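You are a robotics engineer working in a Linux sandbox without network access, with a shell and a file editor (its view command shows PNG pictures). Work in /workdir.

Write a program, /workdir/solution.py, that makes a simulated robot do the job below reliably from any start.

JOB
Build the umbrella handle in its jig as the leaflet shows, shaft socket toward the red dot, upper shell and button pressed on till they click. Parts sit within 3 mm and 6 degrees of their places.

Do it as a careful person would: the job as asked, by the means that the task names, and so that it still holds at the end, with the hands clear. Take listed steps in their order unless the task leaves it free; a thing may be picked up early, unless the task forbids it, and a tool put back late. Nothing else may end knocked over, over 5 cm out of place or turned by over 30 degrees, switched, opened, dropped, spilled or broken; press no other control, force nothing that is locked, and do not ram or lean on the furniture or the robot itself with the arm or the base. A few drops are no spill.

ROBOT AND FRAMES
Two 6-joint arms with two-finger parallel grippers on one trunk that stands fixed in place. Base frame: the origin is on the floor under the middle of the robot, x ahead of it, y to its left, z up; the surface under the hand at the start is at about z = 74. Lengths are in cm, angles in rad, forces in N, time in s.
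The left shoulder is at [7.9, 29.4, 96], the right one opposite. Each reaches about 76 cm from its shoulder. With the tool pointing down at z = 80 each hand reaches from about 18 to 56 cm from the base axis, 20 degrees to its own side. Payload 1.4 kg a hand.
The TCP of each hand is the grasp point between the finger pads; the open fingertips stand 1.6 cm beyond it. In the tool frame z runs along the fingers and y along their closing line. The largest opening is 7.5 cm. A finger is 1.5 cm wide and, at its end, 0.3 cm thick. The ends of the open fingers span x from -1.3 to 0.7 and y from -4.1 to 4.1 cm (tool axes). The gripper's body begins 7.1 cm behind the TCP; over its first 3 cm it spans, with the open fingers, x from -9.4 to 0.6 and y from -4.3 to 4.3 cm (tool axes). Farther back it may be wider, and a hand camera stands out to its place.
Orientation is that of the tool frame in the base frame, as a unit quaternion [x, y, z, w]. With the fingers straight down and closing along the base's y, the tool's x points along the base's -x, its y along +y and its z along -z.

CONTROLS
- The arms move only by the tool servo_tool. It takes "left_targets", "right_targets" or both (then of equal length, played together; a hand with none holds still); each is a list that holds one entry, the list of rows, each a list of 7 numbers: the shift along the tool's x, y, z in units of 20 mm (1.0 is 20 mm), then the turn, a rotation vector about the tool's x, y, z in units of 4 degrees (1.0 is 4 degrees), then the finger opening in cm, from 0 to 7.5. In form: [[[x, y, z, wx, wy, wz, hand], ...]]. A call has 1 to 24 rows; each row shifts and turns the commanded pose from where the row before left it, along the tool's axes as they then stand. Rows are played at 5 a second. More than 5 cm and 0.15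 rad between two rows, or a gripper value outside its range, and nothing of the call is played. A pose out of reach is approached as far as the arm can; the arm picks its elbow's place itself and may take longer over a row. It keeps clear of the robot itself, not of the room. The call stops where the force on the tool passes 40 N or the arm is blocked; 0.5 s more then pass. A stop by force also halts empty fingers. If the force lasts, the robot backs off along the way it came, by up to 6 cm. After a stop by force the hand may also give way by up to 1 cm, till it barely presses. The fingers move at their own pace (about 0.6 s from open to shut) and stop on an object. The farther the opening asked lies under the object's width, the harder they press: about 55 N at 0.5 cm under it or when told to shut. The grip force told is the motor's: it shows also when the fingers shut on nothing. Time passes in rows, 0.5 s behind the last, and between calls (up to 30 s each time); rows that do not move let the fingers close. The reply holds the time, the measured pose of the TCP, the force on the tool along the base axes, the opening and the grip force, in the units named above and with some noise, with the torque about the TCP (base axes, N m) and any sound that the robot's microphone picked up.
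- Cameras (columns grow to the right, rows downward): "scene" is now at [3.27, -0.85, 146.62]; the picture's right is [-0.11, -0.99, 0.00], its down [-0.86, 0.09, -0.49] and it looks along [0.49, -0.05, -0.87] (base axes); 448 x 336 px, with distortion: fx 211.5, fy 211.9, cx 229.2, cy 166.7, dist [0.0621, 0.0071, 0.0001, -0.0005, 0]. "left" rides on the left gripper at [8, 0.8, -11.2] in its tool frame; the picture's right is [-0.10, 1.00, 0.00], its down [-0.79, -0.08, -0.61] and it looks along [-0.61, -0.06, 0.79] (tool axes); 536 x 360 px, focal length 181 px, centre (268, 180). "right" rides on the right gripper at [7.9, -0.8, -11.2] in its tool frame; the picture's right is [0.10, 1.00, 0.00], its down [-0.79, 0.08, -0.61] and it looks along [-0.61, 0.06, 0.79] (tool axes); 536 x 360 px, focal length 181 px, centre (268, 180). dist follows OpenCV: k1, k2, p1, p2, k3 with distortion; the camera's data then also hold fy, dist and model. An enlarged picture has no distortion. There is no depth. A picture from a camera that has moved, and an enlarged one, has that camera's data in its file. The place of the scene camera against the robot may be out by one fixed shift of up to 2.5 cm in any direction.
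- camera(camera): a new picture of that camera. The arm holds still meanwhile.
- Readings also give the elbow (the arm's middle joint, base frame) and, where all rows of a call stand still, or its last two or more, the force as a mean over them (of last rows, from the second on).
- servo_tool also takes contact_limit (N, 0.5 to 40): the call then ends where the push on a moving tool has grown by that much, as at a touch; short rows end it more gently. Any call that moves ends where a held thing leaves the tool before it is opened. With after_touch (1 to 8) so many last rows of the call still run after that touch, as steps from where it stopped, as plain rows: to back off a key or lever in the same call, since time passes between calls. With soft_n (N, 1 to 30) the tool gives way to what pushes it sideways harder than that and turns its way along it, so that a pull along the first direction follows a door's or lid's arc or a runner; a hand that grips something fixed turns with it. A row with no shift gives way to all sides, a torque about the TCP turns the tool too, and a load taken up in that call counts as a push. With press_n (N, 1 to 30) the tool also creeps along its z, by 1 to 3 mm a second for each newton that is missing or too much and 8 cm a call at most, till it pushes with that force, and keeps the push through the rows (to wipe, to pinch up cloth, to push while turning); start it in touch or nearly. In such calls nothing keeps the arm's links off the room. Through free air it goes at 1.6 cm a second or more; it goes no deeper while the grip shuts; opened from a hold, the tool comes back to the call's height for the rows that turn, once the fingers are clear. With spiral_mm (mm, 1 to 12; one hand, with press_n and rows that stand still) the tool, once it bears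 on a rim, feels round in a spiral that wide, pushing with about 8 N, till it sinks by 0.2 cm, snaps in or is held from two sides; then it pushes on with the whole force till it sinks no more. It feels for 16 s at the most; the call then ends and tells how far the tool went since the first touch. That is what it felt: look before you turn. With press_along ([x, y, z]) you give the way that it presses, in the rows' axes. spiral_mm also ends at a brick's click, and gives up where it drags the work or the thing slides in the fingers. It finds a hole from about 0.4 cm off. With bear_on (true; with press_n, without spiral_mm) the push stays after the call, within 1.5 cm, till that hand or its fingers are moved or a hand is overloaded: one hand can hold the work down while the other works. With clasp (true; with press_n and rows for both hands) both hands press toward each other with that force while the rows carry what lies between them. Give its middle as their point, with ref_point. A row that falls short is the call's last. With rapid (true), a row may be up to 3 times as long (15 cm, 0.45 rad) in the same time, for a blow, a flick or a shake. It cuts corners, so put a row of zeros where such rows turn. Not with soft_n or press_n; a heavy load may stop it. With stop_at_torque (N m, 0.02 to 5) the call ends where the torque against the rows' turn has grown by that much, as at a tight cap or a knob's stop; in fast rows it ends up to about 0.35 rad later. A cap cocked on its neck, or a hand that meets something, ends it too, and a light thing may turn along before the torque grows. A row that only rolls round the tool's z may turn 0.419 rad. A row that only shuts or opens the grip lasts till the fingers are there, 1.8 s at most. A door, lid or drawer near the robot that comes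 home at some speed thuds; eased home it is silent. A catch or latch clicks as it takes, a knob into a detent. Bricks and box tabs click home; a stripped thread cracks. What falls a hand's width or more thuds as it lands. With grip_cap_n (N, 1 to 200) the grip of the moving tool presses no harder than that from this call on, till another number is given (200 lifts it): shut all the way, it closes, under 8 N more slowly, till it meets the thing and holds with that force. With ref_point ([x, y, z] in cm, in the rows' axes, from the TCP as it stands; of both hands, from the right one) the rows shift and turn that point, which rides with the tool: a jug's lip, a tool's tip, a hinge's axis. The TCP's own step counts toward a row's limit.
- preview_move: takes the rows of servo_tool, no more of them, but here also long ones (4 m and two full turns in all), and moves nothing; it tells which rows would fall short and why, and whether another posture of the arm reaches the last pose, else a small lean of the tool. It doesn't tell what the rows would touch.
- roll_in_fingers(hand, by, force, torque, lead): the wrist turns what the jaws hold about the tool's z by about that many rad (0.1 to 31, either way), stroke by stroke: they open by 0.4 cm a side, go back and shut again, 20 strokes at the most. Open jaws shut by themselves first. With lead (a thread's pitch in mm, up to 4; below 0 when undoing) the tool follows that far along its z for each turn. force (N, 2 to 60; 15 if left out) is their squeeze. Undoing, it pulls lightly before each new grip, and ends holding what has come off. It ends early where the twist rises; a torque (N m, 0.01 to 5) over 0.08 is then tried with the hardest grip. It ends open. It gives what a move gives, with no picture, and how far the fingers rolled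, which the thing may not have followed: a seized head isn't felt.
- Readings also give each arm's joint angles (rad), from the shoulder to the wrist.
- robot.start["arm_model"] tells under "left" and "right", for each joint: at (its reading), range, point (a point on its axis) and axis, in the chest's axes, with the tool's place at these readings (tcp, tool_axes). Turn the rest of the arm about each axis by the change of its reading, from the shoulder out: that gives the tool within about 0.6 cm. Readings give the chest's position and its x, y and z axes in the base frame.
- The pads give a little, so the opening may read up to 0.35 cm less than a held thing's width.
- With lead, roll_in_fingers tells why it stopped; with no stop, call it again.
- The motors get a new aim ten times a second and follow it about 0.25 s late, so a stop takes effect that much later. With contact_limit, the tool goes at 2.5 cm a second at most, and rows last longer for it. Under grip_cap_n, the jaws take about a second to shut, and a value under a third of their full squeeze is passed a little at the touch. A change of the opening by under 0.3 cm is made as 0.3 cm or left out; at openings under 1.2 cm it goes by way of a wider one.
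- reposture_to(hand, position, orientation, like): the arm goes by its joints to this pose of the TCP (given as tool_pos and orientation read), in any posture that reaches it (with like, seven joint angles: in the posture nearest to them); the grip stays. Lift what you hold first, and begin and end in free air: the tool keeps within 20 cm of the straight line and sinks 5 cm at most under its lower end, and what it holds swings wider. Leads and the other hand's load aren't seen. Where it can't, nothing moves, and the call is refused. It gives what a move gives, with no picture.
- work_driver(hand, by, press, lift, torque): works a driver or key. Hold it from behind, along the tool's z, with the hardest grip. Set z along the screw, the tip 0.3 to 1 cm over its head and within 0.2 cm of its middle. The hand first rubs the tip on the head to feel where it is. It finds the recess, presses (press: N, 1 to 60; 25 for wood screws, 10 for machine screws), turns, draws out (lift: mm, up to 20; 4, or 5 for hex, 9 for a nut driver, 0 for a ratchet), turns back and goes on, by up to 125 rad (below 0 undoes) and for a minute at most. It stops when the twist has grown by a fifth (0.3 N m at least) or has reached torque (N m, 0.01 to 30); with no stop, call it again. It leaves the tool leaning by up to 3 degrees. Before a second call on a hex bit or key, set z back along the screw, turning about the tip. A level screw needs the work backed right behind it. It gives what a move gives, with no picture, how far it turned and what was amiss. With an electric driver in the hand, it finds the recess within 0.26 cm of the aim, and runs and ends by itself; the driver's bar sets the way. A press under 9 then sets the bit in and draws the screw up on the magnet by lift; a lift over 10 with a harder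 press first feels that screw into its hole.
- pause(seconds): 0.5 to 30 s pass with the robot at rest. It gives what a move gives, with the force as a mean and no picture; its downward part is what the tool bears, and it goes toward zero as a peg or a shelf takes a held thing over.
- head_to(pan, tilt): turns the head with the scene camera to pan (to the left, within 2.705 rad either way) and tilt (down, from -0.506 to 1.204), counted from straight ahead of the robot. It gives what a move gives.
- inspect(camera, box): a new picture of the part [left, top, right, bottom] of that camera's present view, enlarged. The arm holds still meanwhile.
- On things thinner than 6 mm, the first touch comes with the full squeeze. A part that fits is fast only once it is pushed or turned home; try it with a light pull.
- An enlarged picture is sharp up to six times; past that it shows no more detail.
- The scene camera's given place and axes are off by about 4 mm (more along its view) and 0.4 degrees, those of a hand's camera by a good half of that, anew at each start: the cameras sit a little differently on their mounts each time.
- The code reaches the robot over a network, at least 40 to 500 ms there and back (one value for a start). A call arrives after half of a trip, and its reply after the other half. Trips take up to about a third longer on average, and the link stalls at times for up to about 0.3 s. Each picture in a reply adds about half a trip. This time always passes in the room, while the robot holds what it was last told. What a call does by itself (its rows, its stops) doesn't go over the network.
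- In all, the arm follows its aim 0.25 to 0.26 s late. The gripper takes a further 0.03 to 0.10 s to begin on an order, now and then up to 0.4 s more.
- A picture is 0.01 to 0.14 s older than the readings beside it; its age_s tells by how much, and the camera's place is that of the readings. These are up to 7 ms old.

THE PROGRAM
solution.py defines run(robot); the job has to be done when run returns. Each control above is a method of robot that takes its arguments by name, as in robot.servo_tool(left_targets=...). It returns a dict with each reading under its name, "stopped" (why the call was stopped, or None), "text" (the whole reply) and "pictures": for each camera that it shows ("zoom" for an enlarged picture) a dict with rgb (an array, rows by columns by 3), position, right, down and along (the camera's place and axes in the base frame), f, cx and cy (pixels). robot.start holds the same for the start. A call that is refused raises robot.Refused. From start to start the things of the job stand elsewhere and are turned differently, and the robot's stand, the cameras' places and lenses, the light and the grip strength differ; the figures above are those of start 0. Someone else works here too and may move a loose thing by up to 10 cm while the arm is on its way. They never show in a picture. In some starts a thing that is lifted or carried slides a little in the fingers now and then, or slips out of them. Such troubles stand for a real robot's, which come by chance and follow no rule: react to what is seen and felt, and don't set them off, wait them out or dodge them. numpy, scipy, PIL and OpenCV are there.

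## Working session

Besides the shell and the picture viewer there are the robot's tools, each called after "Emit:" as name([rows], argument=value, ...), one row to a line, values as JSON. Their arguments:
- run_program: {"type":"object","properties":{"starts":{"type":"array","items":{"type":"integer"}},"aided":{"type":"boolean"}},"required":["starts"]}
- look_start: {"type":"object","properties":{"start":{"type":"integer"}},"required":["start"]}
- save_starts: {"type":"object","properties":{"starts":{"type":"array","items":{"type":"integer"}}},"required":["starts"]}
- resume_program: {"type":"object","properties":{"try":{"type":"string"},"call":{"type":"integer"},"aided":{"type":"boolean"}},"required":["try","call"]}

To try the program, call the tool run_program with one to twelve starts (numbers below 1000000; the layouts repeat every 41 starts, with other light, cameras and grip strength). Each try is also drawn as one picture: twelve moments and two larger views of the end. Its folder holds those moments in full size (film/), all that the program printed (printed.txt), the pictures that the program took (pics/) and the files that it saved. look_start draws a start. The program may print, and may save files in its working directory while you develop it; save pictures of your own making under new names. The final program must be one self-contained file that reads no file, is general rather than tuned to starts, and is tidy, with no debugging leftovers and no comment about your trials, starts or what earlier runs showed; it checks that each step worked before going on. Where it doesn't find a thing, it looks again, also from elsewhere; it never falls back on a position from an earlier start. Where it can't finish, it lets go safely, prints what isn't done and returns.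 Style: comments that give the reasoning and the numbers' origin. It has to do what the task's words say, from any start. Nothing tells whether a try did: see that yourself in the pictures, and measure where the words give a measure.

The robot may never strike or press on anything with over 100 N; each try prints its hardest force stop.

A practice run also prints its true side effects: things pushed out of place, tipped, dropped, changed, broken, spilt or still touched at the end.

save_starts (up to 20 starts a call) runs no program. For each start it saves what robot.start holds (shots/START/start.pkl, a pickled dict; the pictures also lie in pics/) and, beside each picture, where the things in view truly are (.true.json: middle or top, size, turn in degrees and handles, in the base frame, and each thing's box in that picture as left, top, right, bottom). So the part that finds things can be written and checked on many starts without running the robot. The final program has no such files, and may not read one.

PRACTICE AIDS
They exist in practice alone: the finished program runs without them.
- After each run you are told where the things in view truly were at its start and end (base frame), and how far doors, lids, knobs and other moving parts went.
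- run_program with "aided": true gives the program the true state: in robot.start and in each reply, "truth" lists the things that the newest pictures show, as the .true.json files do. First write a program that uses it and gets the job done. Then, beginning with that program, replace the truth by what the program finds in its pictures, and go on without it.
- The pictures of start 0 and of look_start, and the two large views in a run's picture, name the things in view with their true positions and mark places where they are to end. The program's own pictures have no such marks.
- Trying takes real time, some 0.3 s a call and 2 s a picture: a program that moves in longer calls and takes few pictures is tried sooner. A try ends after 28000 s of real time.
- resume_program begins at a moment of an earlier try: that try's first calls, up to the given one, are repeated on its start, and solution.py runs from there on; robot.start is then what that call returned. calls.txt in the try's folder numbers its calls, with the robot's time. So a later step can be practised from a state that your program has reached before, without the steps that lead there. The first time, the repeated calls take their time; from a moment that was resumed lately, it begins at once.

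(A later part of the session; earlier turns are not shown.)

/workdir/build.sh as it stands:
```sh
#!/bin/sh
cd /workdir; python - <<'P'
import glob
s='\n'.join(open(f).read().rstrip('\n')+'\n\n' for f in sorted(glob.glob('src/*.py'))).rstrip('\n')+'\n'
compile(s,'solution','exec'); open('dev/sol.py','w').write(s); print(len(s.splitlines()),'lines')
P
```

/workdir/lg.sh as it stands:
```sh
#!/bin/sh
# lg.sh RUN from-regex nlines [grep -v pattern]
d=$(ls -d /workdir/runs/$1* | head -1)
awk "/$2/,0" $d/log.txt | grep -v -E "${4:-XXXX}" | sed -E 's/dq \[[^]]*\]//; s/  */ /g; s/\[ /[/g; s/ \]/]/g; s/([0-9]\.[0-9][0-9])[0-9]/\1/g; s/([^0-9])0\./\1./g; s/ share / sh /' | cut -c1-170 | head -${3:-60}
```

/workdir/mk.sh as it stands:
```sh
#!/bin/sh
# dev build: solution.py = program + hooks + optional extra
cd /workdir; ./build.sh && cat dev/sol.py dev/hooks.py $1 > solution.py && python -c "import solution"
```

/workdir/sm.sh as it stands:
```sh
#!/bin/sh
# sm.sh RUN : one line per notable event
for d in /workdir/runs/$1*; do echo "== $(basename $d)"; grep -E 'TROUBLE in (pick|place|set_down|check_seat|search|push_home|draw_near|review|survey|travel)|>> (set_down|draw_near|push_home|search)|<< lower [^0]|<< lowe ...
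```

Emit:
run_program(starts=[66,34,78,48,61,41,58,52,57,71])

```text
start 66: the program ran to its end; ended at 500 s after 290 calls; force stops 0; side effects: none; picture: runs/032_start66/film.png
truly, at the start (base frame, cm): blue lower shell middle [32.2, 14.3, 75.2], turned -85.0 degrees; cream shaft socket middle [37.9, 5.5, 75.0], turned -109.0 degrees; white catch middle [45.9, 4.3, 74.5], turned -153.0 degrees; yellow lock block middle [49.9, -12.0, 74.8], turned 20.0 degrees; black strap eye middle [46.3, -1.4, 74.5], turned 62.0 degrees; blue upper shell middle [56.2, 7.0, 75.0], turned -6.0 degrees; red button middle [68.4, 1.8, 74.6], turned 162.0 degrees; leaflet middle [57.9, 32.1, 87.3], turned -44.0 degrees
truly, at the end (base frame, cm): blue lower shell middle [44.2, 18.1, 76.2], turned -45.0 degrees; cream shaft socket middle [46.9, 15.4, 76.4], turned -45.0 degrees; white catch middle [45.9, 4.3, 74.5], turned -153.0 degrees; yellow lock block middle [42.5, 19.9, 76.2], turned 135.0 degrees; black strap eye middle [40.7, 21.7, 75.9], turned -45.0 degrees; blue upper shell middle [56.2, 7.0, 75.0], turned -6.0 degrees
truly, parts that move: small brown carton left bottom flap turns from 90 (shut) to 0 (open) degrees: 0 at the start, 0 to 0 on the way, 0 at the end; small brown carton front bottom flap turns from 90 (shut) to 0 (open) degrees: 0 at the start, 0 to 0 on the way, 0 at the end; small brown carton left wall turns from 90 (shut) to 0 (open) degrees: 2 at the start, 2 to 2 on the way, 2 at the end; small brown carton left top flap turns from 90 (shut) to 0 (open) degrees: 0 at the start, 0 to 0 on the way, 0 at the end; small brown carton back bottom flap turns from 90 (shut) to 0 (open) degrees: 0 at the start, 0 to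 0 on the way, 0 at the end; small brown carton back wall turns from 90 (shut) to 0 (open) degrees: 178 at the start, 178 to 178 on the way, 178 at the end; small brown carton front top flap turns from 90 (shut) to 0 (open) degrees: 0 at the start, 0 to 0 on the way, 0 at the end
spring: no way to take the spring to its place
spring: no way to take the spring to its place
spring: no way to take the spring to its place
spring: no way to take the spring to its place
spring: no way to take the spring to its place
spring: no way to take the spring to its place
spring: no way to take the spring to its place
spring: no way to take the spring to its place
spring: no way to take the spring to its place
spring: the spring is not where it was
spring: no way to take the spring to its place
spring: no way to take the spring to its place
spring: no way to take the spring to its place
spring: no way to take the spring to its place
spring: no way to take the spring to its place
Giving up: the spring would not go into its place
Not in place: spring, catch, upper shell, button
calls 290 clock 497 real 717 cpu 85

start 34: the program ran to its end; ended at 1279 s after 713 calls; force stops 0; side effects: none; picture: runs/032_start34/film.png
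truly, at the start (base frame, cm): blue lower shell middle [44.1, 19.6, 75.2], turned 138.0 degrees; cream shaft socket middle [49.2, -5.9, 75.0], turned 151.0 degrees; white catch middle [65.6, -11.5, 74.5], turned 37.0 degrees; yellow lock block middle [42.8, 2.2, 74.8], turned -80.0 degrees; black strap eye middle [64.8, -2.1, 74.5], turned 73.0 degrees; blue upper shell middle [60.7, -22.4, 75.0], turned 31.0 degrees; red button middle [39.4, 9.3, 74.6], turned -27.0 degrees; leaflet middle [72.0, 22.4, 87.3], turned -44.0 degrees
truly, at the end (base frame, cm): blue lower shell middle [54.8, 7.4, 76.2], turned -45.0 degrees; cream shaft socket middle [57.4, 4.7, 76.4], turned -45.0 degrees; yellow lock block middle [53.1, 9.1, 76.2], turned 135.0 degrees; black strap eye middle [51.2, 11.0, 75.9], turned -45.0 degrees; blue upper shell middle [54.8, 7.4, 77.4], turned -45.0 degrees; red button middle [54.6, 7.6, 78.6], turned 60.0 degrees
truly, parts that move: light switch rocker turns from -7 (shut) to 7 (open) degrees: 7 at the start, 7 to 7 on the way, 7 at the end; small brown carton left bottom flap turns from 90 (shut) to 0 (open) degrees: 0 at the start, 0 to 0 on the way, 0 at the end; small brown carton front bottom flap turns from 90 (shut) to 0 (open) degrees: 0 at the start, 0 to 0 on the way, 0 at the end; small brown carton left wall turns from 90 (shut) to 0 (open) degrees: 2 at the start, 2 to 2 on the way, 2 at the end; small brown carton left top flap turns from 90 (shut) to 0 (open) degrees: 0 at the start, 0 to 0 on the way, 0 at the end
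spring: the spring is not where it was
The handle is built.
calls 713 clock 1279 real 1648 cpu 124

start 78: the program ran to its end; ended at 1314 s after 513 calls; force stops 2, the hardest at 40 N; side effects: none; picture: runs/032_start78/film.png
truly, at the start (base frame, cm): blue lower shell middle [47.4, 18.9, 75.2], turned -115.0 degrees; cream shaft socket middle [74.8, -8.4, 75.0], turned -30.0 degrees; steel spring middle [30.3, 9.2, 74.4], turned -80.0 degrees; white catch middle [43.6, 6.4, 74.5], turned -3.0 degrees; yellow lock block middle [36.2, 11.9, 74.8], turned -133.0 degrees; black strap eye middle [56.4, -17.6, 74.5], turned -125.0 degrees; blue upper shell middle [59.6, -7.8, 75.0], turned -177.0 degrees; red button middle [37.1, 16.5, 74.6], turned -136.0 degrees; leaflet middle [75.2, 23.9, 87.3], turned -47.0 degrees
truly, at the end (base frame, cm): blue lower shell middle [58.4, 11.0, 76.2], turned -45.0 degrees; cream shaft socket middle [67.2, -12.0, 75.0], turned -45.0 degrees; steel spring middle [30.3, 9.2, 74.4], turned -80.0 degrees; white catch middle [43.6, 6.4, 74.5], turned -3.0 degrees; yellow lock block middle [36.2, 11.9, 74.8], turned -133.0 degrees; black strap eye middle [56.4, -17.6, 74.5], turned -125.0 degrees; blue upper shell middle [59.0, -7.6, 75.0], turned -176.0 degrees; red button middle [37.1, 16.5, 74.6], turned -136.0 degrees
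truly, parts that move: small brown carton left bottom flap turns from 90 (shut) to 0 (open) degrees: 0 at the start, 0 to 0 on the way, 0 at the end; small brown carton front bottom flap turns from 90 (shut) to 0 (open) degrees: 0 at the start, 0 to 0 on the way, 0 at the end; small brown carton left wall turns from 90 (shut) to 0 (open) degrees: 2 at the start, 2 to 2 on the way, 2 at the end; small brown carton left top flap turns from 90 (shut) to 0 (open) degrees: 0 at the start, 0 to 0 on the way, 0 at the end; small brown carton front top flap turns from 90 (shut) to 0 (open) degrees: 0 at the start, 0 to 0 on the way, 0 at the end
shaft socket: the right arm was stopped: stopped in row 2 (right hand): the force on the tool passed its limit at 40 N (the readings are from after the stop); the commanded pose is now the measured one
shaft socket: the right arm was stopped: stopped in row 5 (right hand): the force on the tool passed its limit at 40 N (the readings are from after the stop); the commanded pose is now the measured one
shaft socket: the fingers did not close on the shaft socket
Giving up: the shaft socket would not go into its place
Not in place: shaft socket, strap eye, lock block, spring, catch, upper shell, button
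calls 513 clock 1314 real 1454 cpu 246

start 48: the program ran to its end; ended at 1071 s after 688 calls; force stops 0; side effects: none; picture: runs/032_start48/film.png
truly, at the start (base frame, cm): blue lower shell middle [25.3, 19.4, 75.2], turned 138.0 degrees; cream shaft socket middle [34.3, 12.0, 75.0], turned 7.0 degrees; white catch middle [32.9, 20.6, 74.5], turned 26.0 degrees; yellow lock block middle [20.1, 17.3, 74.8], turned 148.0 degrees; black strap eye middle [54.4, 2.7, 74.5], turned 85.0 degrees; blue upper shell middle [49.3, -3.7, 75.0], turned 130.0 degrees; red button middle [36.9, 4.9, 74.6], turned 2.0 degrees; leaflet middle [58.5, 32.5, 87.3], turned -47.0 degrees; blue parts box middle [59.4, -19.8, 76.0], turned -41.0 degrees
truly, at the end (base frame, cm): blue lower shell middle [44.2, 18.1, 76.2], turned -45.0 degrees; cream shaft socket middle [46.8, 15.4, 76.4], turned -46.0 degrees; white catch middle [44.3, 18.0, 76.8], turned -46.0 degrees; yellow lock block middle [42.5, 19.9, 76.2], turned 134.0 degrees; black strap eye middle [40.7, 21.7, 75.9], turned -45.0 degrees; blue upper shell middle [44.2, 18.1, 77.4], turned -46.0 degrees; red button middle [44.0, 18.3, 78.6], turned 32.0 degrees
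truly, parts that move: small brown carton left bottom flap turns from 90 (shut) to 0 (open) degrees: 0 at the start, 0 to 0 on the way, 0 at the end; small brown carton front bottom flap turns from 90 (shut) to 0 (open) degrees: 0 at the start, 0 to 0 on the way, 0 at the end; small brown carton left wall turns from 90 (shut) to 0 (open) degrees: 2 at the start, 2 to 2 on the way, 2 at the end; small brown carton left top flap turns from 90 (shut) to 0 (open) degrees: 0 at the start, 0 to 0 on the way, 0 at the end
strap eye: the lower shell does not show in its place
button: the button is not where it was
The handle is built.
calls 688 clock 1071 real 1456 cpu 128

start 61: the program ran to its end; ended at 1135 s after 734 calls; force stops 0; side effects: none; picture: runs/032_start61/film.png
truly, at the start (base frame, cm): blue lower shell middle [37.8, 8.3, 75.2], turned -176.0 degrees; cream shaft socket middle [42.2, 1.2, 75.0], turned 13.0 degrees; white catch middle [44.2, 19.5, 74.5], turned 91.0 degrees; yellow lock block middle [44.0, -4.0, 74.8], turned 175.0 degrees; black strap eye middle [55.0, 17.8, 74.5], turned 151.0 degrees; blue upper shell middle [64.8, -7.5, 75.0], turned -137.0 degrees; leaflet middle [71.3, 21.7, 87.3], turned -45.0 degrees
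truly, at the end (base frame, cm): blue lower shell middle [54.8, 7.5, 76.2], turned -45.0 degrees; cream shaft socket middle [57.4, 4.8, 76.4], turned -47.0 degrees; white catch middle [55.0, 7.4, 76.8], turned -41.0 degrees; yellow lock block middle [53.1, 9.2, 76.2], turned -45.0 degrees; black strap eye middle [51.3, 11.0, 75.9], turned -44.0 degrees; blue upper shell middle [54.8, 7.5, 77.4], turned -45.0 degrees; red button middle [54.6, 7.7, 78.6], turned 179.0 degrees
truly, parts that move: light switch rocker turns from -7 (shut) to 7 (open) degrees: 7 at the start, 7 to 7 on the way, 7 at the end; small brown carton left bottom flap turns from 90 (shut) to 0 (open) degrees: 0 at the start, 0 to 0 on the way, 0 at the end; small brown carton front bottom flap turns from 90 (shut) to 0 (open) degrees: 0 at the start, 0 to 0 on the way, 0 at the end; small brown carton left wall turns from 90 (shut) to 0 (open) degrees: 2 at the start, 2 to 2 on the way, 2 at the end; small brown carton left top flap turns from 90 (shut) to 0 (open) degrees: 0 at the start, 0 to 0 on the way, 0 at the end
lock block: the left arm was stopped: stopped in row 5 (left hand): the held thing left the tool; the commanded pose is now the measured one
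The handle is built.
calls 734 clock 1135 real 1577 cpu 147

start 41: the program ran to its end; ended at 829 s after 535 calls; force stops 0; side effects: none; picture: runs/032_start41/film.png
truly, at the start (base frame, cm): blue lower shell middle [39.1, 14.7, 75.2], turned -83.0 degrees; cream shaft socket middle [57.9, -17.4, 75.0], turned -81.0 degrees; steel spring middle [32.9, 13.7, 74.4], turned 82.0 degrees; white catch middle [40.3, 4.7, 74.5], turned 95.0 degrees; yellow lock block middle [41.3, -6.4, 74.8], turned -122.0 degrees; black strap eye middle [48.1, -6.3, 74.5], turned 150.0 degrees; blue upper shell middle [38.1, -15.7, 75.0], turned 112.0 degrees; red button middle [31.6, 1.4, 74.6], turned -105.0 degrees; blue parts box middle [38.0, -31.0, 76.0], turned -86.0 degrees; yellow parts box middle [48.0, -31.0, 76.0], turned -93.0 degrees; green parts box middle [58.0, -31.0, 76.0], turned -88.0 degrees; leaflet middle [70.9, 6.2, 87.3], turned -89.0 degrees
truly, at the end (base frame, cm): blue lower shell middle [54.0, 6.6, 76.2], turned -90.0 degrees; cream shaft socket middle [54.0, 2.8, 76.4], turned -90.0 degrees; white catch middle [54.0, 6.3, 76.8], turned -93.0 degrees; yellow lock block middle [54.0, 9.1, 76.2], turned -90.0 degrees; black strap eye middle [54.0, 11.5, 75.9], turned -89.0 degrees; blue upper shell middle [54.0, 6.6, 77.4], turned -91.0 degrees; red button middle [54.0, 6.9, 78.6], turned 157.0 degrees; small brown carton left bottom flap middle [39.0, -51.5, 74.9], turned to 0.0 degrees (shut 90.0, open 0.0); small brown carton front bottom flap middle [38.6, -55.0, 74.2], turned to 0.0 degrees (shut 90.0, open 0.0); blue parts box middle [38.0, -31.0, 76.0], turned -86.0 degrees; small brown carton back bottom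 flap middle [38.6, -72.0, 75.2], turned to 0.0 degrees (shut 90.0, open 0.0); small brown carton left wall middle [48.0, -51.5, 74.9], turned to 2.0 degrees (shut 90.0, open 0.0); small brown carton middle [48.0, -55.0, 74.2], turned -90.0 degrees
truly, parts that move: small brown carton left bottom flap turns from 90 (shut) to 0 (open) degrees: 0 at the start, 0 to 0 on the way, 0 at the end; small brown carton front bottom flap turns from 90 (shut) to 0 (open) degrees: 0 at the start, 0 to 0 on the way, 0 at the end; small brown carton left wall turns from 90 (shut) to 0 (open) degrees: 2 at the start, 2 to 2 on the way, 2 at the end; small brown carton left top flap turns from 90 (shut) to 0 (open) degrees: 0 at the start, 0 to 0 on the way, 0 at the end; small brown carton back bottom flap turns from 90 (shut) to 0 (open) degrees: 0 at the start, 0 to 0 on the way, 0 at the end; small brown carton front top flap turns from 90 (shut) to 0 (open) degrees: 0 at the start, 0 to 0 on the way, 0 at the end
button: the left arm was stopped: stopped in row 24 (left hand): the held thing left the tool; the commanded pose is now the measured one
The handle is built.
calls 535 clock 829 real 1180 cpu 105

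start 58: the program ran to its end; ended at 859 s after 579 calls; force stops 0; side effects: none; picture: runs/032_start58/film.png
truly, at the start (base frame, cm): blue lower shell middle [35.3, 20.6, 75.2], turned -28.0 degrees; cream shaft socket middle [55.7, 9.9, 75.0], turned 129.0 degrees; white catch middle [55.0, 0.3, 74.5], turned -105.0 degrees; yellow lock block middle [70.1, 4.8, 74.8], turned -153.0 degrees; black strap eye middle [39.3, 8.3, 74.5], turned -171.0 degrees; blue upper shell middle [28.8, 12.5, 75.0], turned 106.0 degrees; red button middle [46.5, 3.8, 74.6], turned 113.0 degrees; leaflet middle [62.4, 34.2, 87.3], turned -43.0 degrees; blue parts box middle [62.9, -16.3, 76.0], turned -41.0 degrees
truly, at the end (base frame, cm): blue lower shell middle [47.7, 21.6, 76.2], turned -45.0 degrees; cream shaft socket middle [50.3, 19.0, 76.4], turned -45.0 degrees; white catch middle [47.8, 21.5, 76.8], turned -45.0 degrees; black strap eye middle [44.2, 25.1, 75.9], turned -45.0 degrees; blue upper shell middle [47.7, 21.6, 77.4], turned -46.0 degrees; red button middle [47.5, 21.8, 78.6], turned 121.0 degrees
truly, parts that move: small brown carton left wall turns from 90 (shut) to 0 (open) degrees: 2 at the start, 2 to 2 on the way, 2 at the end; small brown carton left top flap turns from 90 (shut) to 0 (open) degrees: 0 at the start, 0 to 0 on the way, 0 at the end; small brown carton left bottom flap turns from 90 (shut) to 0 (open) degrees: 0 at the start, 0 to 0 on the way, 0 at the end; small brown carton front bottom flap turns from 90 (shut) to 0 (open) degrees: 0 at the start, 0 to 0 on the way, 0 at the end; small brown carton front top flap turns from 90 (shut) to 0 (open) degrees: 0 at the start, 0 to 0 on the way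, 0 at the end
The handle is built.
calls 579 clock 859 real 1270 cpu 118

start 52: the program ran to its end; ended at 871 s after 516 calls; force stops 0; side effects: none; picture: runs/032_start52/film.png
truly, at the start (base frame, cm): blue lower shell middle [43.1, 18.6, 75.2], turned 142.0 degrees; cream shaft socket middle [46.9, -9.3, 75.0], turned 171.0 degrees; white catch middle [42.8, 1.1, 74.5], turned -8.0 degrees; yellow lock block middle [30.1, 18.4, 74.8], turned 101.0 degrees; black strap eye middle [35.7, 9.9, 74.5], turned 45.0 degrees; blue upper shell middle [46.0, -18.1, 75.0], turned -146.0 degrees; red button middle [30.6, -12.4, 74.6], turned -151.0 degrees; blue parts box middle [33.0, -36.0, 76.0], turned -86.0 degrees; yellow parts box middle [43.0, -36.0, 76.0], turned -93.0 degrees; green parts box middle [53.0, -36.0, 76.0], turned -88.0 degrees
truly, at the end (base frame, cm): blue lower shell middle [49.0, 1.5, 76.2], turned -90.0 degrees; cream shaft socket middle [49.0, -2.2, 76.4], turned -90.0 degrees; white catch middle [49.0, 1.4, 76.8], turned -90.0 degrees; yellow lock block middle [49.0, 4.0, 76.2], turned 90.0 degrees; black strap eye middle [49.0, 6.6, 75.9], turned -90.0 degrees; blue upper shell middle [49.0, 1.5, 77.4], turned -90.0 degrees; red button middle [49.0, 1.8, 78.6], turned -86.0 degrees; small brown carton left bottom flap middle [34.0, -56.5, 74.9], turned to 0.0 degrees (shut 90.0, open 0.0); small brown carton front bottom flap middle [33.6, -60.0, 74.2], turned to 0.0 degrees (shut 90.0, open 0.0); blue parts box middle [33.0, -36.0, 76.0], turned -86.0 degrees; small brown carton left wall middle [43.0, -56.5, 74.9], turned to 2.0 degrees (shut 90.0, open 0.0); small brown carton middle [43.0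, -60.0, 74.2], turned -90.0 degrees; yellow parts box middle [43.0, -36.0, 76.0], turned -93.0 degrees; small brown carton back bottom flap middle [33.6, -77.0, 75.2], turned to 0.0 degrees (shut 90.0, open 0.0); small brown carton left top flap middle [52.0, -56.5, 74.9], turned to 0.0 degrees (shut 90.0, open 0.0)
truly, parts that move: small brown carton left bottom flap turns from 90 (shut) to 0 (open) degrees: 0 at the start, 0 to 0 on the way, 0 at the end; small brown carton front bottom flap turns from 90 (shut) to 0 (open) degrees: 0 at the start, 0 to 0 on the way, 0 at the end; small brown carton left wall turns from 90 (shut) to 0 (open) degrees: 2 at the start, 2 to 2 on the way, 2 at the end; small brown carton left top flap turns from 90 (shut) to 0 (open) degrees: 0 at the start, 0 to 0 on the way, 0 at the end; small brown carton back bottom flap turns from 90 (shut) to 0 (open) degrees: 0 at the start, 0 to 0 on the way, 0 at the end; small brown carton front top flap turns from 90 (shut) to 0 (open) degrees: 0 at the start, 0 to 0 on the way, 0 at the end; small brown carton back wall turns from 90 (shut) to 0 (open) degrees: 178 at the start, 178 to 178 on the way, 178 at the end
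button: the button is not where it was
The handle is built.
calls 516 clock 871 real 1186 cpu 102

start 57: the program ran to its end; ended at 713 s after 474 calls; force stops 0; side effects: none; picture: runs/032_start57/film.png
truly, at the start (base frame, cm): blue lower shell middle [40.6, 16.8, 75.2], turned -33.0 degrees; cream shaft socket middle [41.9, 7.0, 75.0], turned 94.0 degrees; steel spring middle [35.5, 7.7, 74.4], turned 143.0 degrees; white catch middle [38.1, -3.0, 74.5], turned 1.0 degrees; yellow lock block middle [32.5, 18.6, 74.8], turned 71.0 degrees; black strap eye middle [43.9, 0.8, 74.5], turned 95.0 degrees; blue upper shell middle [55.0, -16.1, 75.0], turned 148.0 degrees; red button middle [44.1, -3.7, 74.6], turned -20.0 degrees; blue parts box middle [38.0, -31.0, 76.0], turned -86.0 degrees; yellow parts box middle [48.0, -31.0, 76.0], turned -93.0 degrees; green parts box middle [58.0, -31.0, 76.0], turned -88.0 degrees
truly, at the end (base frame, cm): blue lower shell middle [54.0, 6.5, 76.2], turned -90.0 degrees; cream shaft socket middle [53.9, 2.8, 76.4], turned -90.0 degrees; steel spring middle [53.9, 6.9, 75.8], turned 143.0 degrees; white catch middle [54.0, 6.4, 76.8], turned -91.0 degrees; yellow lock block middle [54.0, 9.0, 76.2], turned 90.0 degrees; black strap eye middle [54.0, 11.5, 75.9], turned -90.0 degrees; blue upper shell middle [54.0, 6.5, 77.4], turned -91.0 degrees; red button middle [54.0, 6.8, 78.6], turned -5.0 degrees; small brown carton left bottom flap middle [39.0, -51.5, 74.9], turned to 0.0 degrees (shut 90.0, open 0.0); small brown carton front bottom flap middle [38.6, -55.0, 74.2], turned to 0.0 degrees (shut 90.0, open 0.0); blue parts box middle [38.0, -31.0, 76.0], turned -86.0 degrees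; small brown carton back bottom flap middle [38.6, -72.0, 75.2], turned to 0.0 degrees (shut 90.0, open 0.0); small brown carton left wall middle [48.0, -51.5, 74.9], turned to 2.0 degrees (shut 90.0, open 0.0)
truly, parts that move: small brown carton left bottom flap turns from 90 (shut) to 0 (open) degrees: 0 at the start, 0 to 0 on the way, 0 at the end; small brown carton front bottom flap turns from 90 (shut) to 0 (open) degrees: 0 at the start, 0 to 0 on the way, 0 at the end; small brown carton left wall turns from 90 (shut) to 0 (open) degrees: 2 at the start, 2 to 2 on the way, 2 at the end; small brown carton left top flap turns from 90 (shut) to 0 (open) degrees: 0 at the start, 0 to 0 on the way, 0 at the end; small brown carton front top flap turns from 90 (shut) to 0 (open) degrees: 0 at the start, 0 to 0 on the way, 0 at the end; small brown carton back bottom flap turns from 90 (shut) to 0 (open) degrees: 0 at the start, 0 to 0 on the way, 0 at the end
The handle is built.
calls 474 clock 713 real 1046 cpu 96

start 71: the program ran to its end; ended at 1066 s after 605 calls; force stops 0; side effects: none; picture: runs/032_start71/film.png
truly, at the start (base frame, cm): blue lower shell middle [41.6, -17.4, 75.2], turned -160.0 degrees; cream shaft socket middle [67.7, -25.9, 75.0], turned -179.0 degrees; steel spring middle [37.0, 7.5, 74.4], turned -98.0 degrees; white catch middle [54.5, 3.3, 74.5], turned 112.0 degrees; yellow lock block middle [29.8, 1.7, 74.8], turned 174.0 degrees; black strap eye middle [51.2, -12.9, 74.5], turned 86.0 degrees; blue upper shell middle [62.2, -14.8, 75.0], turned 61.0 degrees; red button middle [37.0, -4.2, 74.6], turned -44.0 degrees; blue parts box middle [66.5, -41.0, 76.0], turned -41.0 degrees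; yellow parts box middle [73.5, -33.9, 76.0], turned -48.0 degrees
truly, at the end (base frame, cm): blue lower shell middle [51.3, -3.2, 76.2], turned -45.0 degrees; cream shaft socket middle [54.0, -5.8, 76.4], turned -45.0 degrees; white catch middle [51.5, -3.3, 76.8], turned -45.0 degrees; yellow lock block middle [49.6, -1.4, 76.2], turned 135.0 degrees; black strap eye middle [47.8, 0.3, 75.9], turned -44.0 degrees; blue upper shell middle [51.3, -3.2, 77.4], turned -45.0 degrees; red button middle [51.1, -3.0, 78.6], turned 115.0 degrees
truly, parts that move: light switch rocker turns from -7 (shut) to 7 (open) degrees: 7 at the start, 7 to 7 on the way, 7 at the end; small brown carton left bottom flap turns from 90 (shut) to 0 (open) degrees: 0 at the start, 0 to 0 on the way, 0 at the end; small brown carton left wall turns from 90 (shut) to 0 (open) degrees: 2 at the start, 2 to 2 on the way, 2 at the end; small brown carton left top flap turns from 90 (shut) to 0 (open) degrees: 0 at the start, 0 to 0 on the way, 0 at the end; small brown carton front bottom flap turns from 90 (shut) to 0 (open) degrees: 0 at the start, 0 to 0 on the way, 0 at the end
The handle is built.
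calls 605 clock 1066 real 1412 cpu 113
```

```bash
cd /workdir; ./sm.sh 032; ./lg.sh 032_start66 'CHECKPOINT 4' 40 ' gl '
```

```text
== 032_start34
37 |0|;51 set_down lower shell left;117 lower 0.58;119 sweep False 0.03
124 |1|;143 set_down shaft socket right
209 |2|;230 set_down strap eye right;243 lower 0.27
299 |3|
347 |4|;355 pick the spring is not where it was;357 search spring
412 |5|;433 set_down catch right;449 lower 0.41
513 |6|;531 set_down upper shell right;546 lower 0.33;603 snap@12N
609 |7|;667 push_home button;696 lower 1.0;706 snap@18N;
== 032_start41
37 |0|;76 lower 0.57;78 sweep False 0.03
83 |1|
129 |2|;143 set_down strap eye right
215 |3|
265 |4|
312 |5|
371 |6|;388 set_down upper shell right;400 lower 0.33;454 snap@8N
460 |7|;475 servo_tool left {} STOP stopped in row 24 (left hand): the held thing left the tool; the commanded pose is;475 travel the left arm was stopped: stopped in row 24 (left hand): the held thing left the tool; the commande;475 place the left arm was stopped: stopped in row 24 (left hand): the held thing left the tool; the commanded;478 search button;525 snap@9N;
== 032_start48
50 |0|;68 set_down lower shell left;128 lower 0.54;130 sweep False 0.02
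135 |1|
181 |2|;197 set_down strap eye left;212 lower 0.34;270 place the lower shell does not show in its place;273 set_down strap eye left;287 lower 0.28
348 |3|;367 set_down lock block right
431 |4|
471 |5|
529 |6|;545 set_down upper shell left;621 snap@13N
627 |7|;631 pick the button is not where it was;633 search button;680 snap@8N;
== 032_start52
49 |0|;98 lower 0.81;100 sweep False 0.02
105 |1|
156 |2|
208 |3|
253 |4|
300 |5|
355 |6|;373 set_down upper shell right;385 lower 0.31;446 snap@13N
452 |7|;457 pick the button is not where it was;459 search button;507 snap@8N;
== 032_start57
37 |0|;79 lower 0.51;81 sweep False 0.04
86 |1|
131 |2|
176 |3|
226 |4|
268 |5|
325 |6|;347 set_down upper shell right;360 lower 0.57;416 snap@9N
422 |7|;466 snap@14N;
== 032_start58
37 |0|;79 lower 0.54;81 sweep False 0.0
86 |1|
136 |2|;153 set_down strap eye left;166 lower 0.33
216 |3|;230 set_down lock block left;243 lower 0.42
295 |4|
346 |5|;361 set_down catch left;375 lower 0.26
434 |6|;451 set_down upper shell left;463 lower 0.34;515 snap@14N
521 |7|;571 snap@10N;
== 032_start61
36 |0|;52 set_down lower shell left;113 lower 0.5;115 sweep False 0.05
120 |1|
163 |2|;184 set_down strap eye left
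252 |3|;274 servo_tool left {} STOP stopped in row 5 (left hand): the held thing left the tool; the commanded pose is ;274 travel the left arm was stopped: stopped in row 5 (left hand): the held thing left the tool; the commanded;274 place the left arm was stopped: stopped in row 5 (left hand): the held thing left the tool; the commanded ;277 search lock block;303 set_down lock block right;314 lower 1.17
368 |4|
407 |5|
468 |6|;493 set_down upper shell right;508 lower 0.5;578 snap@12N
584 |7|;608 set_down button right;690 push_home button;721 lower 0.93;727 snap@10N;
== 032_start66
48 |0|;95 lower 0.58;97 sweep False 0.03
102 |1|
141 |2|
192 |3|
245 |4|;245 search spring;271 pick the spring is not where it was;273 search spring;
== 032_start71
51 |0|;65 set_down lower shell right;78 lower 0.43;126 lower 0.62;128 sweep False 0.04
133 |1|;149 set_down shaft socket right
213 |2|;233 set_down strap eye right;248 lower 0.46
303 |3|
350 |4|
396 |5|;417 set_down catch left
500 |6|;550 snap@13N
556 |7|;596 snap@9N;
== 032_start78
49 |0|;100 lower 0.53;102 sweep False 0.03
107 |1|;107 search shaft socket;110 draw_near shaft socket right [74.1 -8.4 77.1];163 servo_tool right {'grip_cap_n': 40} STOP stopped in row 2 (right hand): the force on the tool passed its l;163 pick the right arm was stopped: stopped in row 2 (right hand): the force on the tool passed its limit at 4;166 servo_tool right {} STOP stopped in row 5 (right hand): the force on the tool passed its limit at 40 N (th;168 draw_near shaft socket right [ 69.3 -10.2  77.3];175 lower 3.49;181 search shaft socket;184 draw_near shaft socket right [68.8 -9.8 77.3];191 lower 3.39;197 search shaft socket;201 draw_near shaft socket right [68.8 -9.9 77.3];208 lower 3.65;214 search shaft socket;237 draw_near shaft socket right [68.6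 -9.7 77.3];248 lower 3.67;254 search shaft socket;258 draw_near shaft socket right [68.7 -9.8 77.3];265 lower 3.31;271 search shaft socket;294 draw_near shaft socket right [68.5 -9.7 77.3];305 lower 3.67;311 search shaft socket;342 draw_near shaft socket right [ 68.7 -10.5  77.3];352 lower 3.5;358 search shaft socket;361 draw_near shaft socket right [68.8 -9.8 77.3];370 lower 3.13;376 search shaft socket;407 draw_near shaft socket right [ 68.4 -10.1  77.3];437 lower 1.05;443 search shaft socket;446 draw_near shaft socket right [ 66.5 -11.   77.4];465 lower 2.04;471 search shaft socket;475 draw_near shaft socket right [ 66.5 -11.   77.4];482 lower 3.32;488 search shaft socket;510 pick the fingers did not close on the shaft socket;
[245 415.5] CHECKPOINT 4 245
[245 415.5] >> install spring
[245 415.5] >> search spring
[245 415.5] >> scan spring
[245 415.5] >> travel left [38.5 8.7 82.5]
[247 425.4] grip 7.5 gap 7.49 moved [.06 -.08 .2]
[248 425.4] >> find left spring
[248 425.4] << find False
[249 425.4] #127 left jig ok sup .98 col .89 sh .57 chi .9 d 21 off [.06 -.12 .02] [-. -.2 -.1] 
[250 425.4] >> find_on_jig left spring
[250 425.4] #128 left spring BAD sup .69 col .45 sh .98 chi .9 d 21 off [-1.01 -.75 .62] [-2.4 -.4 -.1] 
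[250 425.4] << find_on_jig False
[250 425.4] << scan False
[253 446.5] >> take_overview 
[265 446.5] >> find scene spring
[265 446.5] << find True
[265 446.5] misfit spring 176.56 [40.12 -17.64 -.96] [89.5 13.6 13.5]
[265 446.5] >> plan spring
[265 446.5] >> recover spring
[265 446.5] >> plan spring
[265 446.5] >> recover spring
[265 446.5] >> plan spring
[265 446.5] >> recover spring
[265 446.5] >> plan spring
[265 446.5] >> recover spring
[265 446.5] >> plan spring
[265 446.5] >> recover spring
[265 446.5] >> plan spring
[265 446.5] >> recover spring
[265 446.5] >> plan spring
[265 446.5] >> recover spring
[265 446.5] >> plan spring
[265 446.5] >> recover spring
[265 446.5] >> plan spring
[265 446.5] >> recover spring
[265 446.5] >> plan spring
[265 446.5] >> pick spring right w1.05 LOOSE pitch -43 cost 14.8
[265 446.5] >> travel right [56.5 -25.7 78.8]
[269 476.4] grip 2.45 gap 2.48 moved [. .01 -.01]
[270 476.4] #129 right spring BAD sup .38 col .63 sh 1.00 chi 11.8 d 17 off [-1.27 .69 .55] [.1 -.8 -.3] 
```

```bash
cd /workdir; ./lg.sh 032_start78 'CHECKPOINT 1' 400 ' gl |^.{0,18}#|way|is_rev|stops so far: [0-9], the hardest at 40 N.. pos| grip [0-9]' | cut -c1-130 | head -90
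```

```text
[107 243.8] CHECKPOINT 1 107
[107 243.8] >> install shaft socket
[107 243.8] >> search shaft socket
[107 243.8] >> scan shaft socket
[107 243.8] >> travel left [53.5 10.9 86.4]
[110 252.1] >> find left shaft socket
[110 252.1] << find True
[110 252.1] << scan True
[110 252.1] misfit shaft socket 87.8 [21.85 -2.02 -1.46] [.3 .1 8.1]
[110 252.1] >> plan shaft socket
[110 252.1] >> draw_near shaft socket right [74.1 -8.4 77.1]
[112 268.5] >> travel right [74.1 -8.4 80.1]
[118 287.9] servo_tool right {'grip_cap_n': 40} [] pos [75.14, -8.56, 82.79] F [-1.88, -.31, .06] gap .0 40.0
[137 310.6] << lower .0
[143 323.6] >> plan shaft socket
[143 323.6] >> pick shaft socket right w3.4 LOOSE pitch 46 cost 3.2
[143 323.6] >> travel right [65.5 -13.8 78.6]
[163 355.8] servo_tool right {'grip_cap_n': 40} STOP stopped in row 2 (right hand): the force on the tool passed its limit at 40 N
[163 355.8] << TROUBLE in pick the right arm was stopped: stopped in row 2 (right hand): the force on the tool passed its limit at
[163 355.8] >> recover shaft socket
[163 355.8] >> let_go right
[166 360.7] servo_tool right {} STOP stopped in row 5 (right hand): the force on the tool passed its limit at 40 N (the readings a
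[166 360.7] << TROUBLE in let_go the right arm was stopped: stopped in row 5 (right hand): the force on the tool passed its limit 
[166 360.7] << TROUBLE in recover the right arm was stopped: stopped in row 5 (right hand): the force on the tool passed its limit
[166 360.7] >> recover shaft socket
[168 364.1] >> plan shaft socket
[168 364.1] >> draw_near shaft socket right [69.3 -10.2 77.3]
[168 364.1] >> travel right [69.3 -10.2 80.3]
[175 384.5] << lower 3.49
[181 398.1] >> search shaft socket
[181 398.1] >> scan shaft socket
[181 398.1] >> travel right [56.8 -12.6 86.5]
[184 407.8] >> find right shaft socket
[184 407.8] << find True
[184 407.8] << scan True
[184 407.8] misfit shaft socket 81.08 [18.93 -7.22 -1.5] [.3 .1 11.1]
[184 407.8] >> plan shaft socket
[184 407.8] >> draw_near shaft socket right [68.8 -9.8 77.3]
[184 407.8] >> travel right [68.8 -9.8 80.3]
[191 431.6] << lower 3.39
[197 445.5] >> search shaft socket
[197 445.5] >> scan shaft socket
[197 445.5] >> travel right [58.1 -15.1 86.5]
[201 456.5] >> find right shaft socket
[201 456.5] << find True
[201 456.5] << scan True
[201 456.5] misfit shaft socket 81.09 [18.92 -7.25 -1.5] [.3 .1 11.3]
[201 456.5] >> plan shaft socket
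[201 456.5] >> draw_near shaft socket right [68.8 -9.9 77.3]
[201 456.5] >> travel right [68.8 -9.9 80.3]
[208 479.4] << lower 3.65
[214 492.9] >> search shaft socket
[214 492.9] >> scan shaft socket
[214 492.9] >> travel right [58. -14.6 86.5]
[218 503.2] >> find right shaft socket
[218 503.2] << find False
[218 503.2] << scan False
[220 517.6] >> take_overview 
[232 517.6] >> find scene shaft socket
[232 517.6] << find False
[232 517.6] >> scan shaft socket
[232 517.6] >> travel left [51.9 -12.8 81.4]
[237 544.6] >> find left shaft socket
[237 544.6] << find True
[237 544.6] << scan True
[237 544.6] misfit shaft socket 80.26 [18.69 -7.27 -1.49] [.3 .1 13.6]
[237 544.6] >> plan shaft socket
[237 544.6] >> draw_near shaft socket right [68.6 -9.7 77.3]
[240 569.3] >> travel right [68.6 -9.7 80.3]
[248 591.2] << lower 3.67
[254 604.7] >> search shaft socket
[254 604.7] >> scan shaft socket
[254 604.7] >> travel right [57.8 -14.6 86.5]
[258 615.7] >> find right shaft socket
[258 615.7] << find True
[258 615.7] << scan True
[258 615.7] misfit shaft socket 80.87 [18.87 -7.22 -1.49] [.3 .1 11.2]
[258 615.7] >> plan shaft socket
[258 615.7] >> draw_near shaft socket right [68.7 -9.8 77.3]
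[258 615.7] >> travel right [68.7 -9.8 80.3]
[265 639.7] << lower 3.31
[271 653.6] >> search shaft socket
[271 653.6] >> scan shaft socket
[271 653.6] >> travel right [58. -14.8 86.5]
[275 664.2] >> find right shaft socket
[275 664.2] << find False
[275 664.2] << scan False
[277 678.7] >> take_overview 
[289 678.7] >> find scene shaft socket
[289 678.7] << find False
```

```bash
cd /workdir; ./lg.sh 032_start78 '^. 143 ' 120 'way|is_rev|stops so far: [0-9], the hardest at 40 N.. pos' | cut -c1-140 | head -84
```

```text
[143 323.6] #050 right shaft socket ok sup .85 col .88 sh 1.00 chi .8 d 14 off [.17 .42 -.01] [. .1 -7.6] 
[143 323.6] >> plan shaft socket
[143 323.6] >> pick shaft socket right w3.4 LOOSE pitch 46 cost 3.2
[143 323.6] >> travel right [65.5 -13.8 78.6]
[146 336.2] grip 4.8 gap 4.81 moved [-.04 -.13 .01]
[147 336.2] #051 right shaft socket ok sup .91 col .77 sh 1.00 chi 2.0 d 18 off [.26 .07 -.13] [-. -.2 2.1] 
[149 339.9] gl r [66.84 -13.17 77.44] r-a [.16 -.45 .27] F [-5.79, -.84, .75] gap 4.81 
[150 339.9] #052 right shaft socket ok sup .84 col .70 sh 1.00 chi 3.5 d 17 off [-.18 .19 -.08] [. .1 .3] 
[151 342.9] gl r [67.71 -11.83 76.19] r-a [.18 -.28 .28] F [-6.23, -1.18, 1.04] gap 4.81 
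[152 342.9] #053 right shaft socket ok sup .61 col .58 sh 1.00 chi 2.0 d 15 off [.21 -.08 .00] [. -.1 -.2] 
[153 345.1] gl r [67.54 -11.57 75.86] r-a [.03 -.32 .26] F [-2.71, -.36, .79] gap 4.81 
[154 345.1] #054 right shaft socket ok sup .59 col .57 sh 1.00 chi .7 d 15 off [-.05 .04 .01] [.1 . .1] 
[155 347.4] gl r [67.77 -11.51 75.74] r-a [.15 -.32 .2] F [-6.09, -1.1, 1.11] gap 4.81 
[156 347.4] #055 right shaft socket BAD sup .54 col .53 sh 1.00 chi 1.2 d 14 off [.08 -.04 -.01] [. -.1 -.1] 
[157 347.4] #056 right shaft socket ok sup .80 col .49 sh 1.00 chi 2.5 d 15 off [.05 .39 -.04] [-.8 .1 .2] 
[158 350.2] gl r [67.81 -11.23 75.62] r-a [.03 -.28 .08] F [-6.72, -1.44, .74] gap 4.81 
[159 350.2] #057 right shaft socket ok sup .61 col .59 sh 1.00 chi 2.1 d 14 off [.12 -.05 -.01] [.2 . -.1] 
[160 352.5] gl r [67.94 -11.14 75.71] r-a [-. -.22 .07] F [-6.74, -1.3, .85] gap 4.81 
[161 352.5] #058 right shaft socket ok sup .58 col .53 sh 1.00 chi 6.6 d 14 off [.28 -.12 .03] [.1 -.2 -.3] 
[162 354.7] gl r [67.76 -11.11 75.5] r-a [-.25 -.13 -.18] F [-17.01, -3.44, 4.17] gap 4.81 
[163 355.8] servo_tool right {'grip_cap_n': 40} STOP stopped in row 2 (right hand): the force on the tool passed its limit at 40 N (the read
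[163 355.8] << TROUBLE in pick the right arm was stopped: stopped in row 2 (right hand): the force on the tool passed its limit at 40 N (the
[163 355.8] >> recover shaft socket
[163 355.8] >> let_go right
[164 357.5] grip 4.66 gap 4.67 moved [.71 -.03 1.36]
[165 358.9] gl r [68.61 -11.02 77.73] r-a [.64 .01 1.74] F None gap 4.67 
[166 360.7] servo_tool right {} STOP stopped in row 5 (right hand): the force on the tool passed its limit at 40 N (the readings are from af
[166 360.7] << TROUBLE in let_go the right arm was stopped: stopped in row 5 (right hand): the force on the tool passed its limit at 40 N (t
[166 360.7] << TROUBLE in recover the right arm was stopped: stopped in row 5 (right hand): the force on the tool passed its limit at 40 N (
[166 360.7] >> recover shaft socket
[167 361.7] gl r [66.88 -11.23 76.25] r-a [.36 .11 .59] F None gap 4.67 
[168 364.1] gl r [65.11 -11.68 76.24] r-a [-1.37 -.29 -2.01] F [-21.79, -3.4, -.86] gap 4.67 
[168 364.1] >> plan shaft socket
[168 364.1] >> draw_near shaft socket right [69.3 -10.2 77.3]
[168 364.1] >> travel right [69.3 -10.2 80.3]
[171 378.4] grip 3.0 gap 2.97 moved [.41 -.01 .82]
[172 378.4] #059 right shaft socket ok sup .82 col .90 sh 1.00 chi 7.7 d 16 off [-.76 -.06 -.09] [.2 -. 1.8] 
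[173 381.3] grip 0 gap .0 moved [.25 -.06 .65]
[174 384.5] gl r [69.61 -10.06 80.01] r-a [.72 -.12 1.78] F [-1.33, -.25, .76] gap .0 
[175 384.5] #060 right shaft socket ok sup .85 col .89 sh 1.00 chi 1.6 d 16 off [-.13 .01 -.06] [.1 -. .2] 
[175 384.5] << lower 3.49
[177 392.2] gl r [62.76 -12.08 78.46] r-a [.5 -.06 .5] F [1.5, .59, -.79] gap .0 
[178 393.4] gl r [63.22 -11.97 79.19] r-a [.26 .04 .35] F None gap .0 
[179 396.0] gl r [63.4 -11.95 82.56] r-a [.41 .03 .71] F [1.54, .6, -1.24] gap .0 
[180 398.1] grip 4.0 gap 4.02 moved [.18 -.02 .71]
[181 398.1] #061 right shaft socket BAD sup .10 col .42 sh .77 chi 15.6 d 16 off [.21 3.22 .34] [.4 -.3 11.8] 
[181 398.1] >> search shaft socket
[181 398.1] >> scan shaft socket
[181 398.1] >> travel right [56.8 -12.6 86.5]
[183 407.8] grip 7.5 gap 7.51 moved [.32 -.03 .65]
[184 407.8] >> find right shaft socket
[184 407.8] << find True
[184 407.8] << scan True
[184 407.8] misfit shaft socket 81.08 [18.93 -7.22 -1.5] [.3 .1 11.1]
[184 407.8] >> plan shaft socket
[184 407.8] >> draw_near shaft socket right [68.8 -9.8 77.3]
[184 407.8] >> travel right [68.8 -9.8 80.3]
[187 425.4] grip 3.0 gap 3.0 moved [.25 -.02 .72]
[188 425.4] #062 right shaft socket ok sup .92 col .89 sh 1.00 chi .4 d 17 off [.01 -.20 -.02] [-. -.1 -.4] 
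[189 428.4] grip 0 gap .0 moved [.35 -.02 .85]
[190 431.6] gl r [69.36 -9.82 79.94] r-a [.62 .12 1.64] F [-2.89, -.99, .52] gap .0 
[191 431.6] #063 right shaft socket ok sup .90 col .92 sh 1.00 chi .4 d 16 off [.00 -.05 -.09] [-.1 . .] 
[191 431.6] << lower 3.39
[193 439.3] gl r [63.96 -14.23 78.64] r-a [.65 .04 .59] F [1.68, .49, -.52] gap .0 
[194 440.5] gl r [64.61 -14.12 79.65] r-a [.44 .05 .63] F None gap .0 
[195 443.1] gl r [64.54 -14.11 82.54] r-a [.36 .06 .5] F [-.16, -.11, -.81] gap .0 
[196 445.5] grip 4.0 gap 4.0 moved [.33 -.05 .68]
[197 445.5] #064 right shaft socket BAD sup .00 col .38 sh 1.00 chi .0 d 17 off [. . .] [. . -.] 
[197 445.5] >> search shaft socket
[197 445.5] >> scan shaft socket
[197 445.5] >> travel right [58.1 -15.1 86.5]
[200 456.5] grip 7.5 gap 7.48 moved [.24 -.06 .58]
[201 456.5] >> find right shaft socket
[201 456.5] << find True
[201 456.5] << scan True
[201 456.5] misfit shaft socket 81.09 [18.92 -7.25 -1.5] [.3 .1 11.3]
[201 456.5] >> plan shaft socket
[201 456.5] >> draw_near shaft socket right [68.8 -9.9 77.3]
[201 456.5] >> travel right [68.8 -9.9 80.3]
[204 472.8] grip 3.0 gap 2.97 moved [.37 -.07 .76]
[205 472.8] #065 right shaft socket ok sup .92 col .89 sh 1.00 chi .5 d 17 off [.03 -.09 -.02] [. -.2 -.6] 
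[206 475.9] grip 0 gap .0 moved [.33 -.1 .72]
[207 479.4] gl r [69.53 -10.04 80.16] r-a [.78 -.13 1.88] F [-.43, -.35, .39] gap .0 
[208 479.4] #066 right shaft socket ok sup .91 col .91 sh 1.00 chi 1.8 d 16 off [-.17 .05 -.12] [-.1 .1 .2] 
```

```bash
cd /workdir; cat > dev/x7.py <<'P'
def _custom(robot):
    st=robot.start
    def show(tag,rep): print(tag,rep['clock'],rep['right_tool_pos'],rep['right_joint angles'],rep['right_finger_gap'],rep['stopped'])
    show('start',st)
    R=Rotation.from_quat(st['right_orientation']).as_matrix()
    def go(d,n=4):
        d=R.T@np.array(d)
        return robot.servo_tool(right_targets=[[[*(d/n/2).tolist(),0,0,0,7.5]]*n+[[0,0,0,0,0,0,7.5]]*4])
    def dither():
        a=[]
        for d in ([0,0,2],[0,0,-2],[0,0,-2],[0,0,2]):
            a.append(go(d)['right_tool_pos'])
        print('  mean',(np.array(a[1])+a[3])/2,'band',np.array(a[1])-a[3])
    dither()
    for off in ([0,0,0],[0,0,0.3],[-1,0,1]):
        tgt=(np.array(st['right_tool_pos'])+off).tolist()
        rep=robot.reposture_to(hand='right',position=tgt,orientation=st['right_orientation'],like=st['right_joint angles'])
        print('target',tgt); show('rep',rep); print([l for l in rep['text'].splitlines() if not l.startswith(('left_','right_','chest','head'))])
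        dither()
P
./mk.sh dev/x7.py
```

```text
2328 lines
```

Emit:
resume_program(try="032_start78", call=183)

```text
start 78: the program ran to its end; ended at 450 s after 19 calls; force stops 2, the hardest at 40 N; side effects: none; picture: runs/033_start78/film.png
truly, at the start (base frame, cm): blue lower shell middle [47.4, 18.9, 75.2], turned -115.0 degrees; cream shaft socket middle [74.8, -8.4, 75.0], turned -30.0 degrees; steel spring middle [30.3, 9.2, 74.4], turned -80.0 degrees; white catch middle [43.6, 6.4, 74.5], turned -3.0 degrees; yellow lock block middle [36.2, 11.9, 74.8], turned -133.0 degrees; black strap eye middle [56.4, -17.6, 74.5], turned -125.0 degrees; blue upper shell middle [59.6, -7.8, 75.0], turned -177.0 degrees; red button middle [37.1, 16.5, 74.6], turned -136.0 degrees; leaflet middle [75.2, 23.9, 87.3], turned -47.0 degrees
truly, at the end (base frame, cm): blue lower shell middle [58.4, 11.0, 76.2], turned -45.0 degrees; cream shaft socket middle [68.9, -10.1, 75.0], turned -34.0 degrees; steel spring middle [30.3, 9.2, 74.4], turned -80.0 degrees; white catch middle [43.6, 6.4, 74.5], turned -3.0 degrees; yellow lock block middle [36.2, 11.9, 74.8], turned -133.0 degrees; black strap eye middle [56.4, -17.6, 74.5], turned -125.0 degrees; blue upper shell middle [59.0, -7.6, 75.0], turned -176.0 degrees; red button middle [37.1, 16.5, 74.6], turned -136.0 degrees; blue parts box middle [73.5, -26.9, 76.0], turned -41.0 degrees; yellow parts box middle [80.6, -19.8, 76.0], turned -48.0 degrees; green parts box middle [87.7, -12.7, 76.0], turned -43.0 degrees; leaflet middle [75.2, 23.9, 87.3], turned -47.0 degrees; small brown carton left bottom flap middle [88.7, -40.6, 74.9], turned to 0.0 degrees (shut 90.0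, open 0.0)
truly, parts that move: small brown carton left bottom flap turns from 90 (shut) to 0 (open) degrees: 0 at the start, 0 to 0 on the way, 0 at the end; small brown carton front bottom flap turns from 90 (shut) to 0 (open) degrees: 0 at the start, 0 to 0 on the way, 0 at the end; small brown carton left wall turns from 90 (shut) to 0 (open) degrees: 2 at the start, 2 to 2 on the way, 2 at the end; small brown carton left top flap turns from 90 (shut) to 0 (open) degrees: 0 at the start, 0 to 0 on the way, 0 at the end
start 407.8 [58.38, -12.26, 88.35] [0.33, 0.677, 0.0, 1.428, 0.314, 1.604, 0.089] 7.51 None
  mean [ 58.43  -12.295  88.665] band [0.38 0.11 1.21]
target [58.38, -12.26, 88.35]
rep 418.5 [58.21, -12.25, 88.16] [0.33, 0.677, 0.0, 1.435, 0.312, 1.604, 0.089] 7.51 None
['clock: 418.5', 'stops so far: 2, the hardest at 40 N']
  mean [ 58.375 -12.29   88.305] band [0.27 0.04 1.23]
target [58.38, -12.26, 88.64999999999999]
rep 429.2 [58.24, -12.32, 88.07] [0.328, 0.682, 0.0, 1.426, 0.321, 1.602, 0.089] 7.51 None
['clock: 429.2', 'stops so far: 2, the hardest at 40 N']
  mean [ 58.355 -12.265  88.6  ] band [0.21 0.07 1.06]
target [57.38, -12.26, 89.35]
rep 440.1 [57.55, -12.4, 89.23] [0.332, 0.635, 0.0, 1.459, 0.325, 1.604, 0.093] 7.51 None
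['clock: 440.1', 'stops so far: 2, the hardest at 40 N']
  mean [ 57.415 -12.295  89.3  ] band [0.29 0.05 1.26]
calls 19 clock 450 real 38 cpu 1
```

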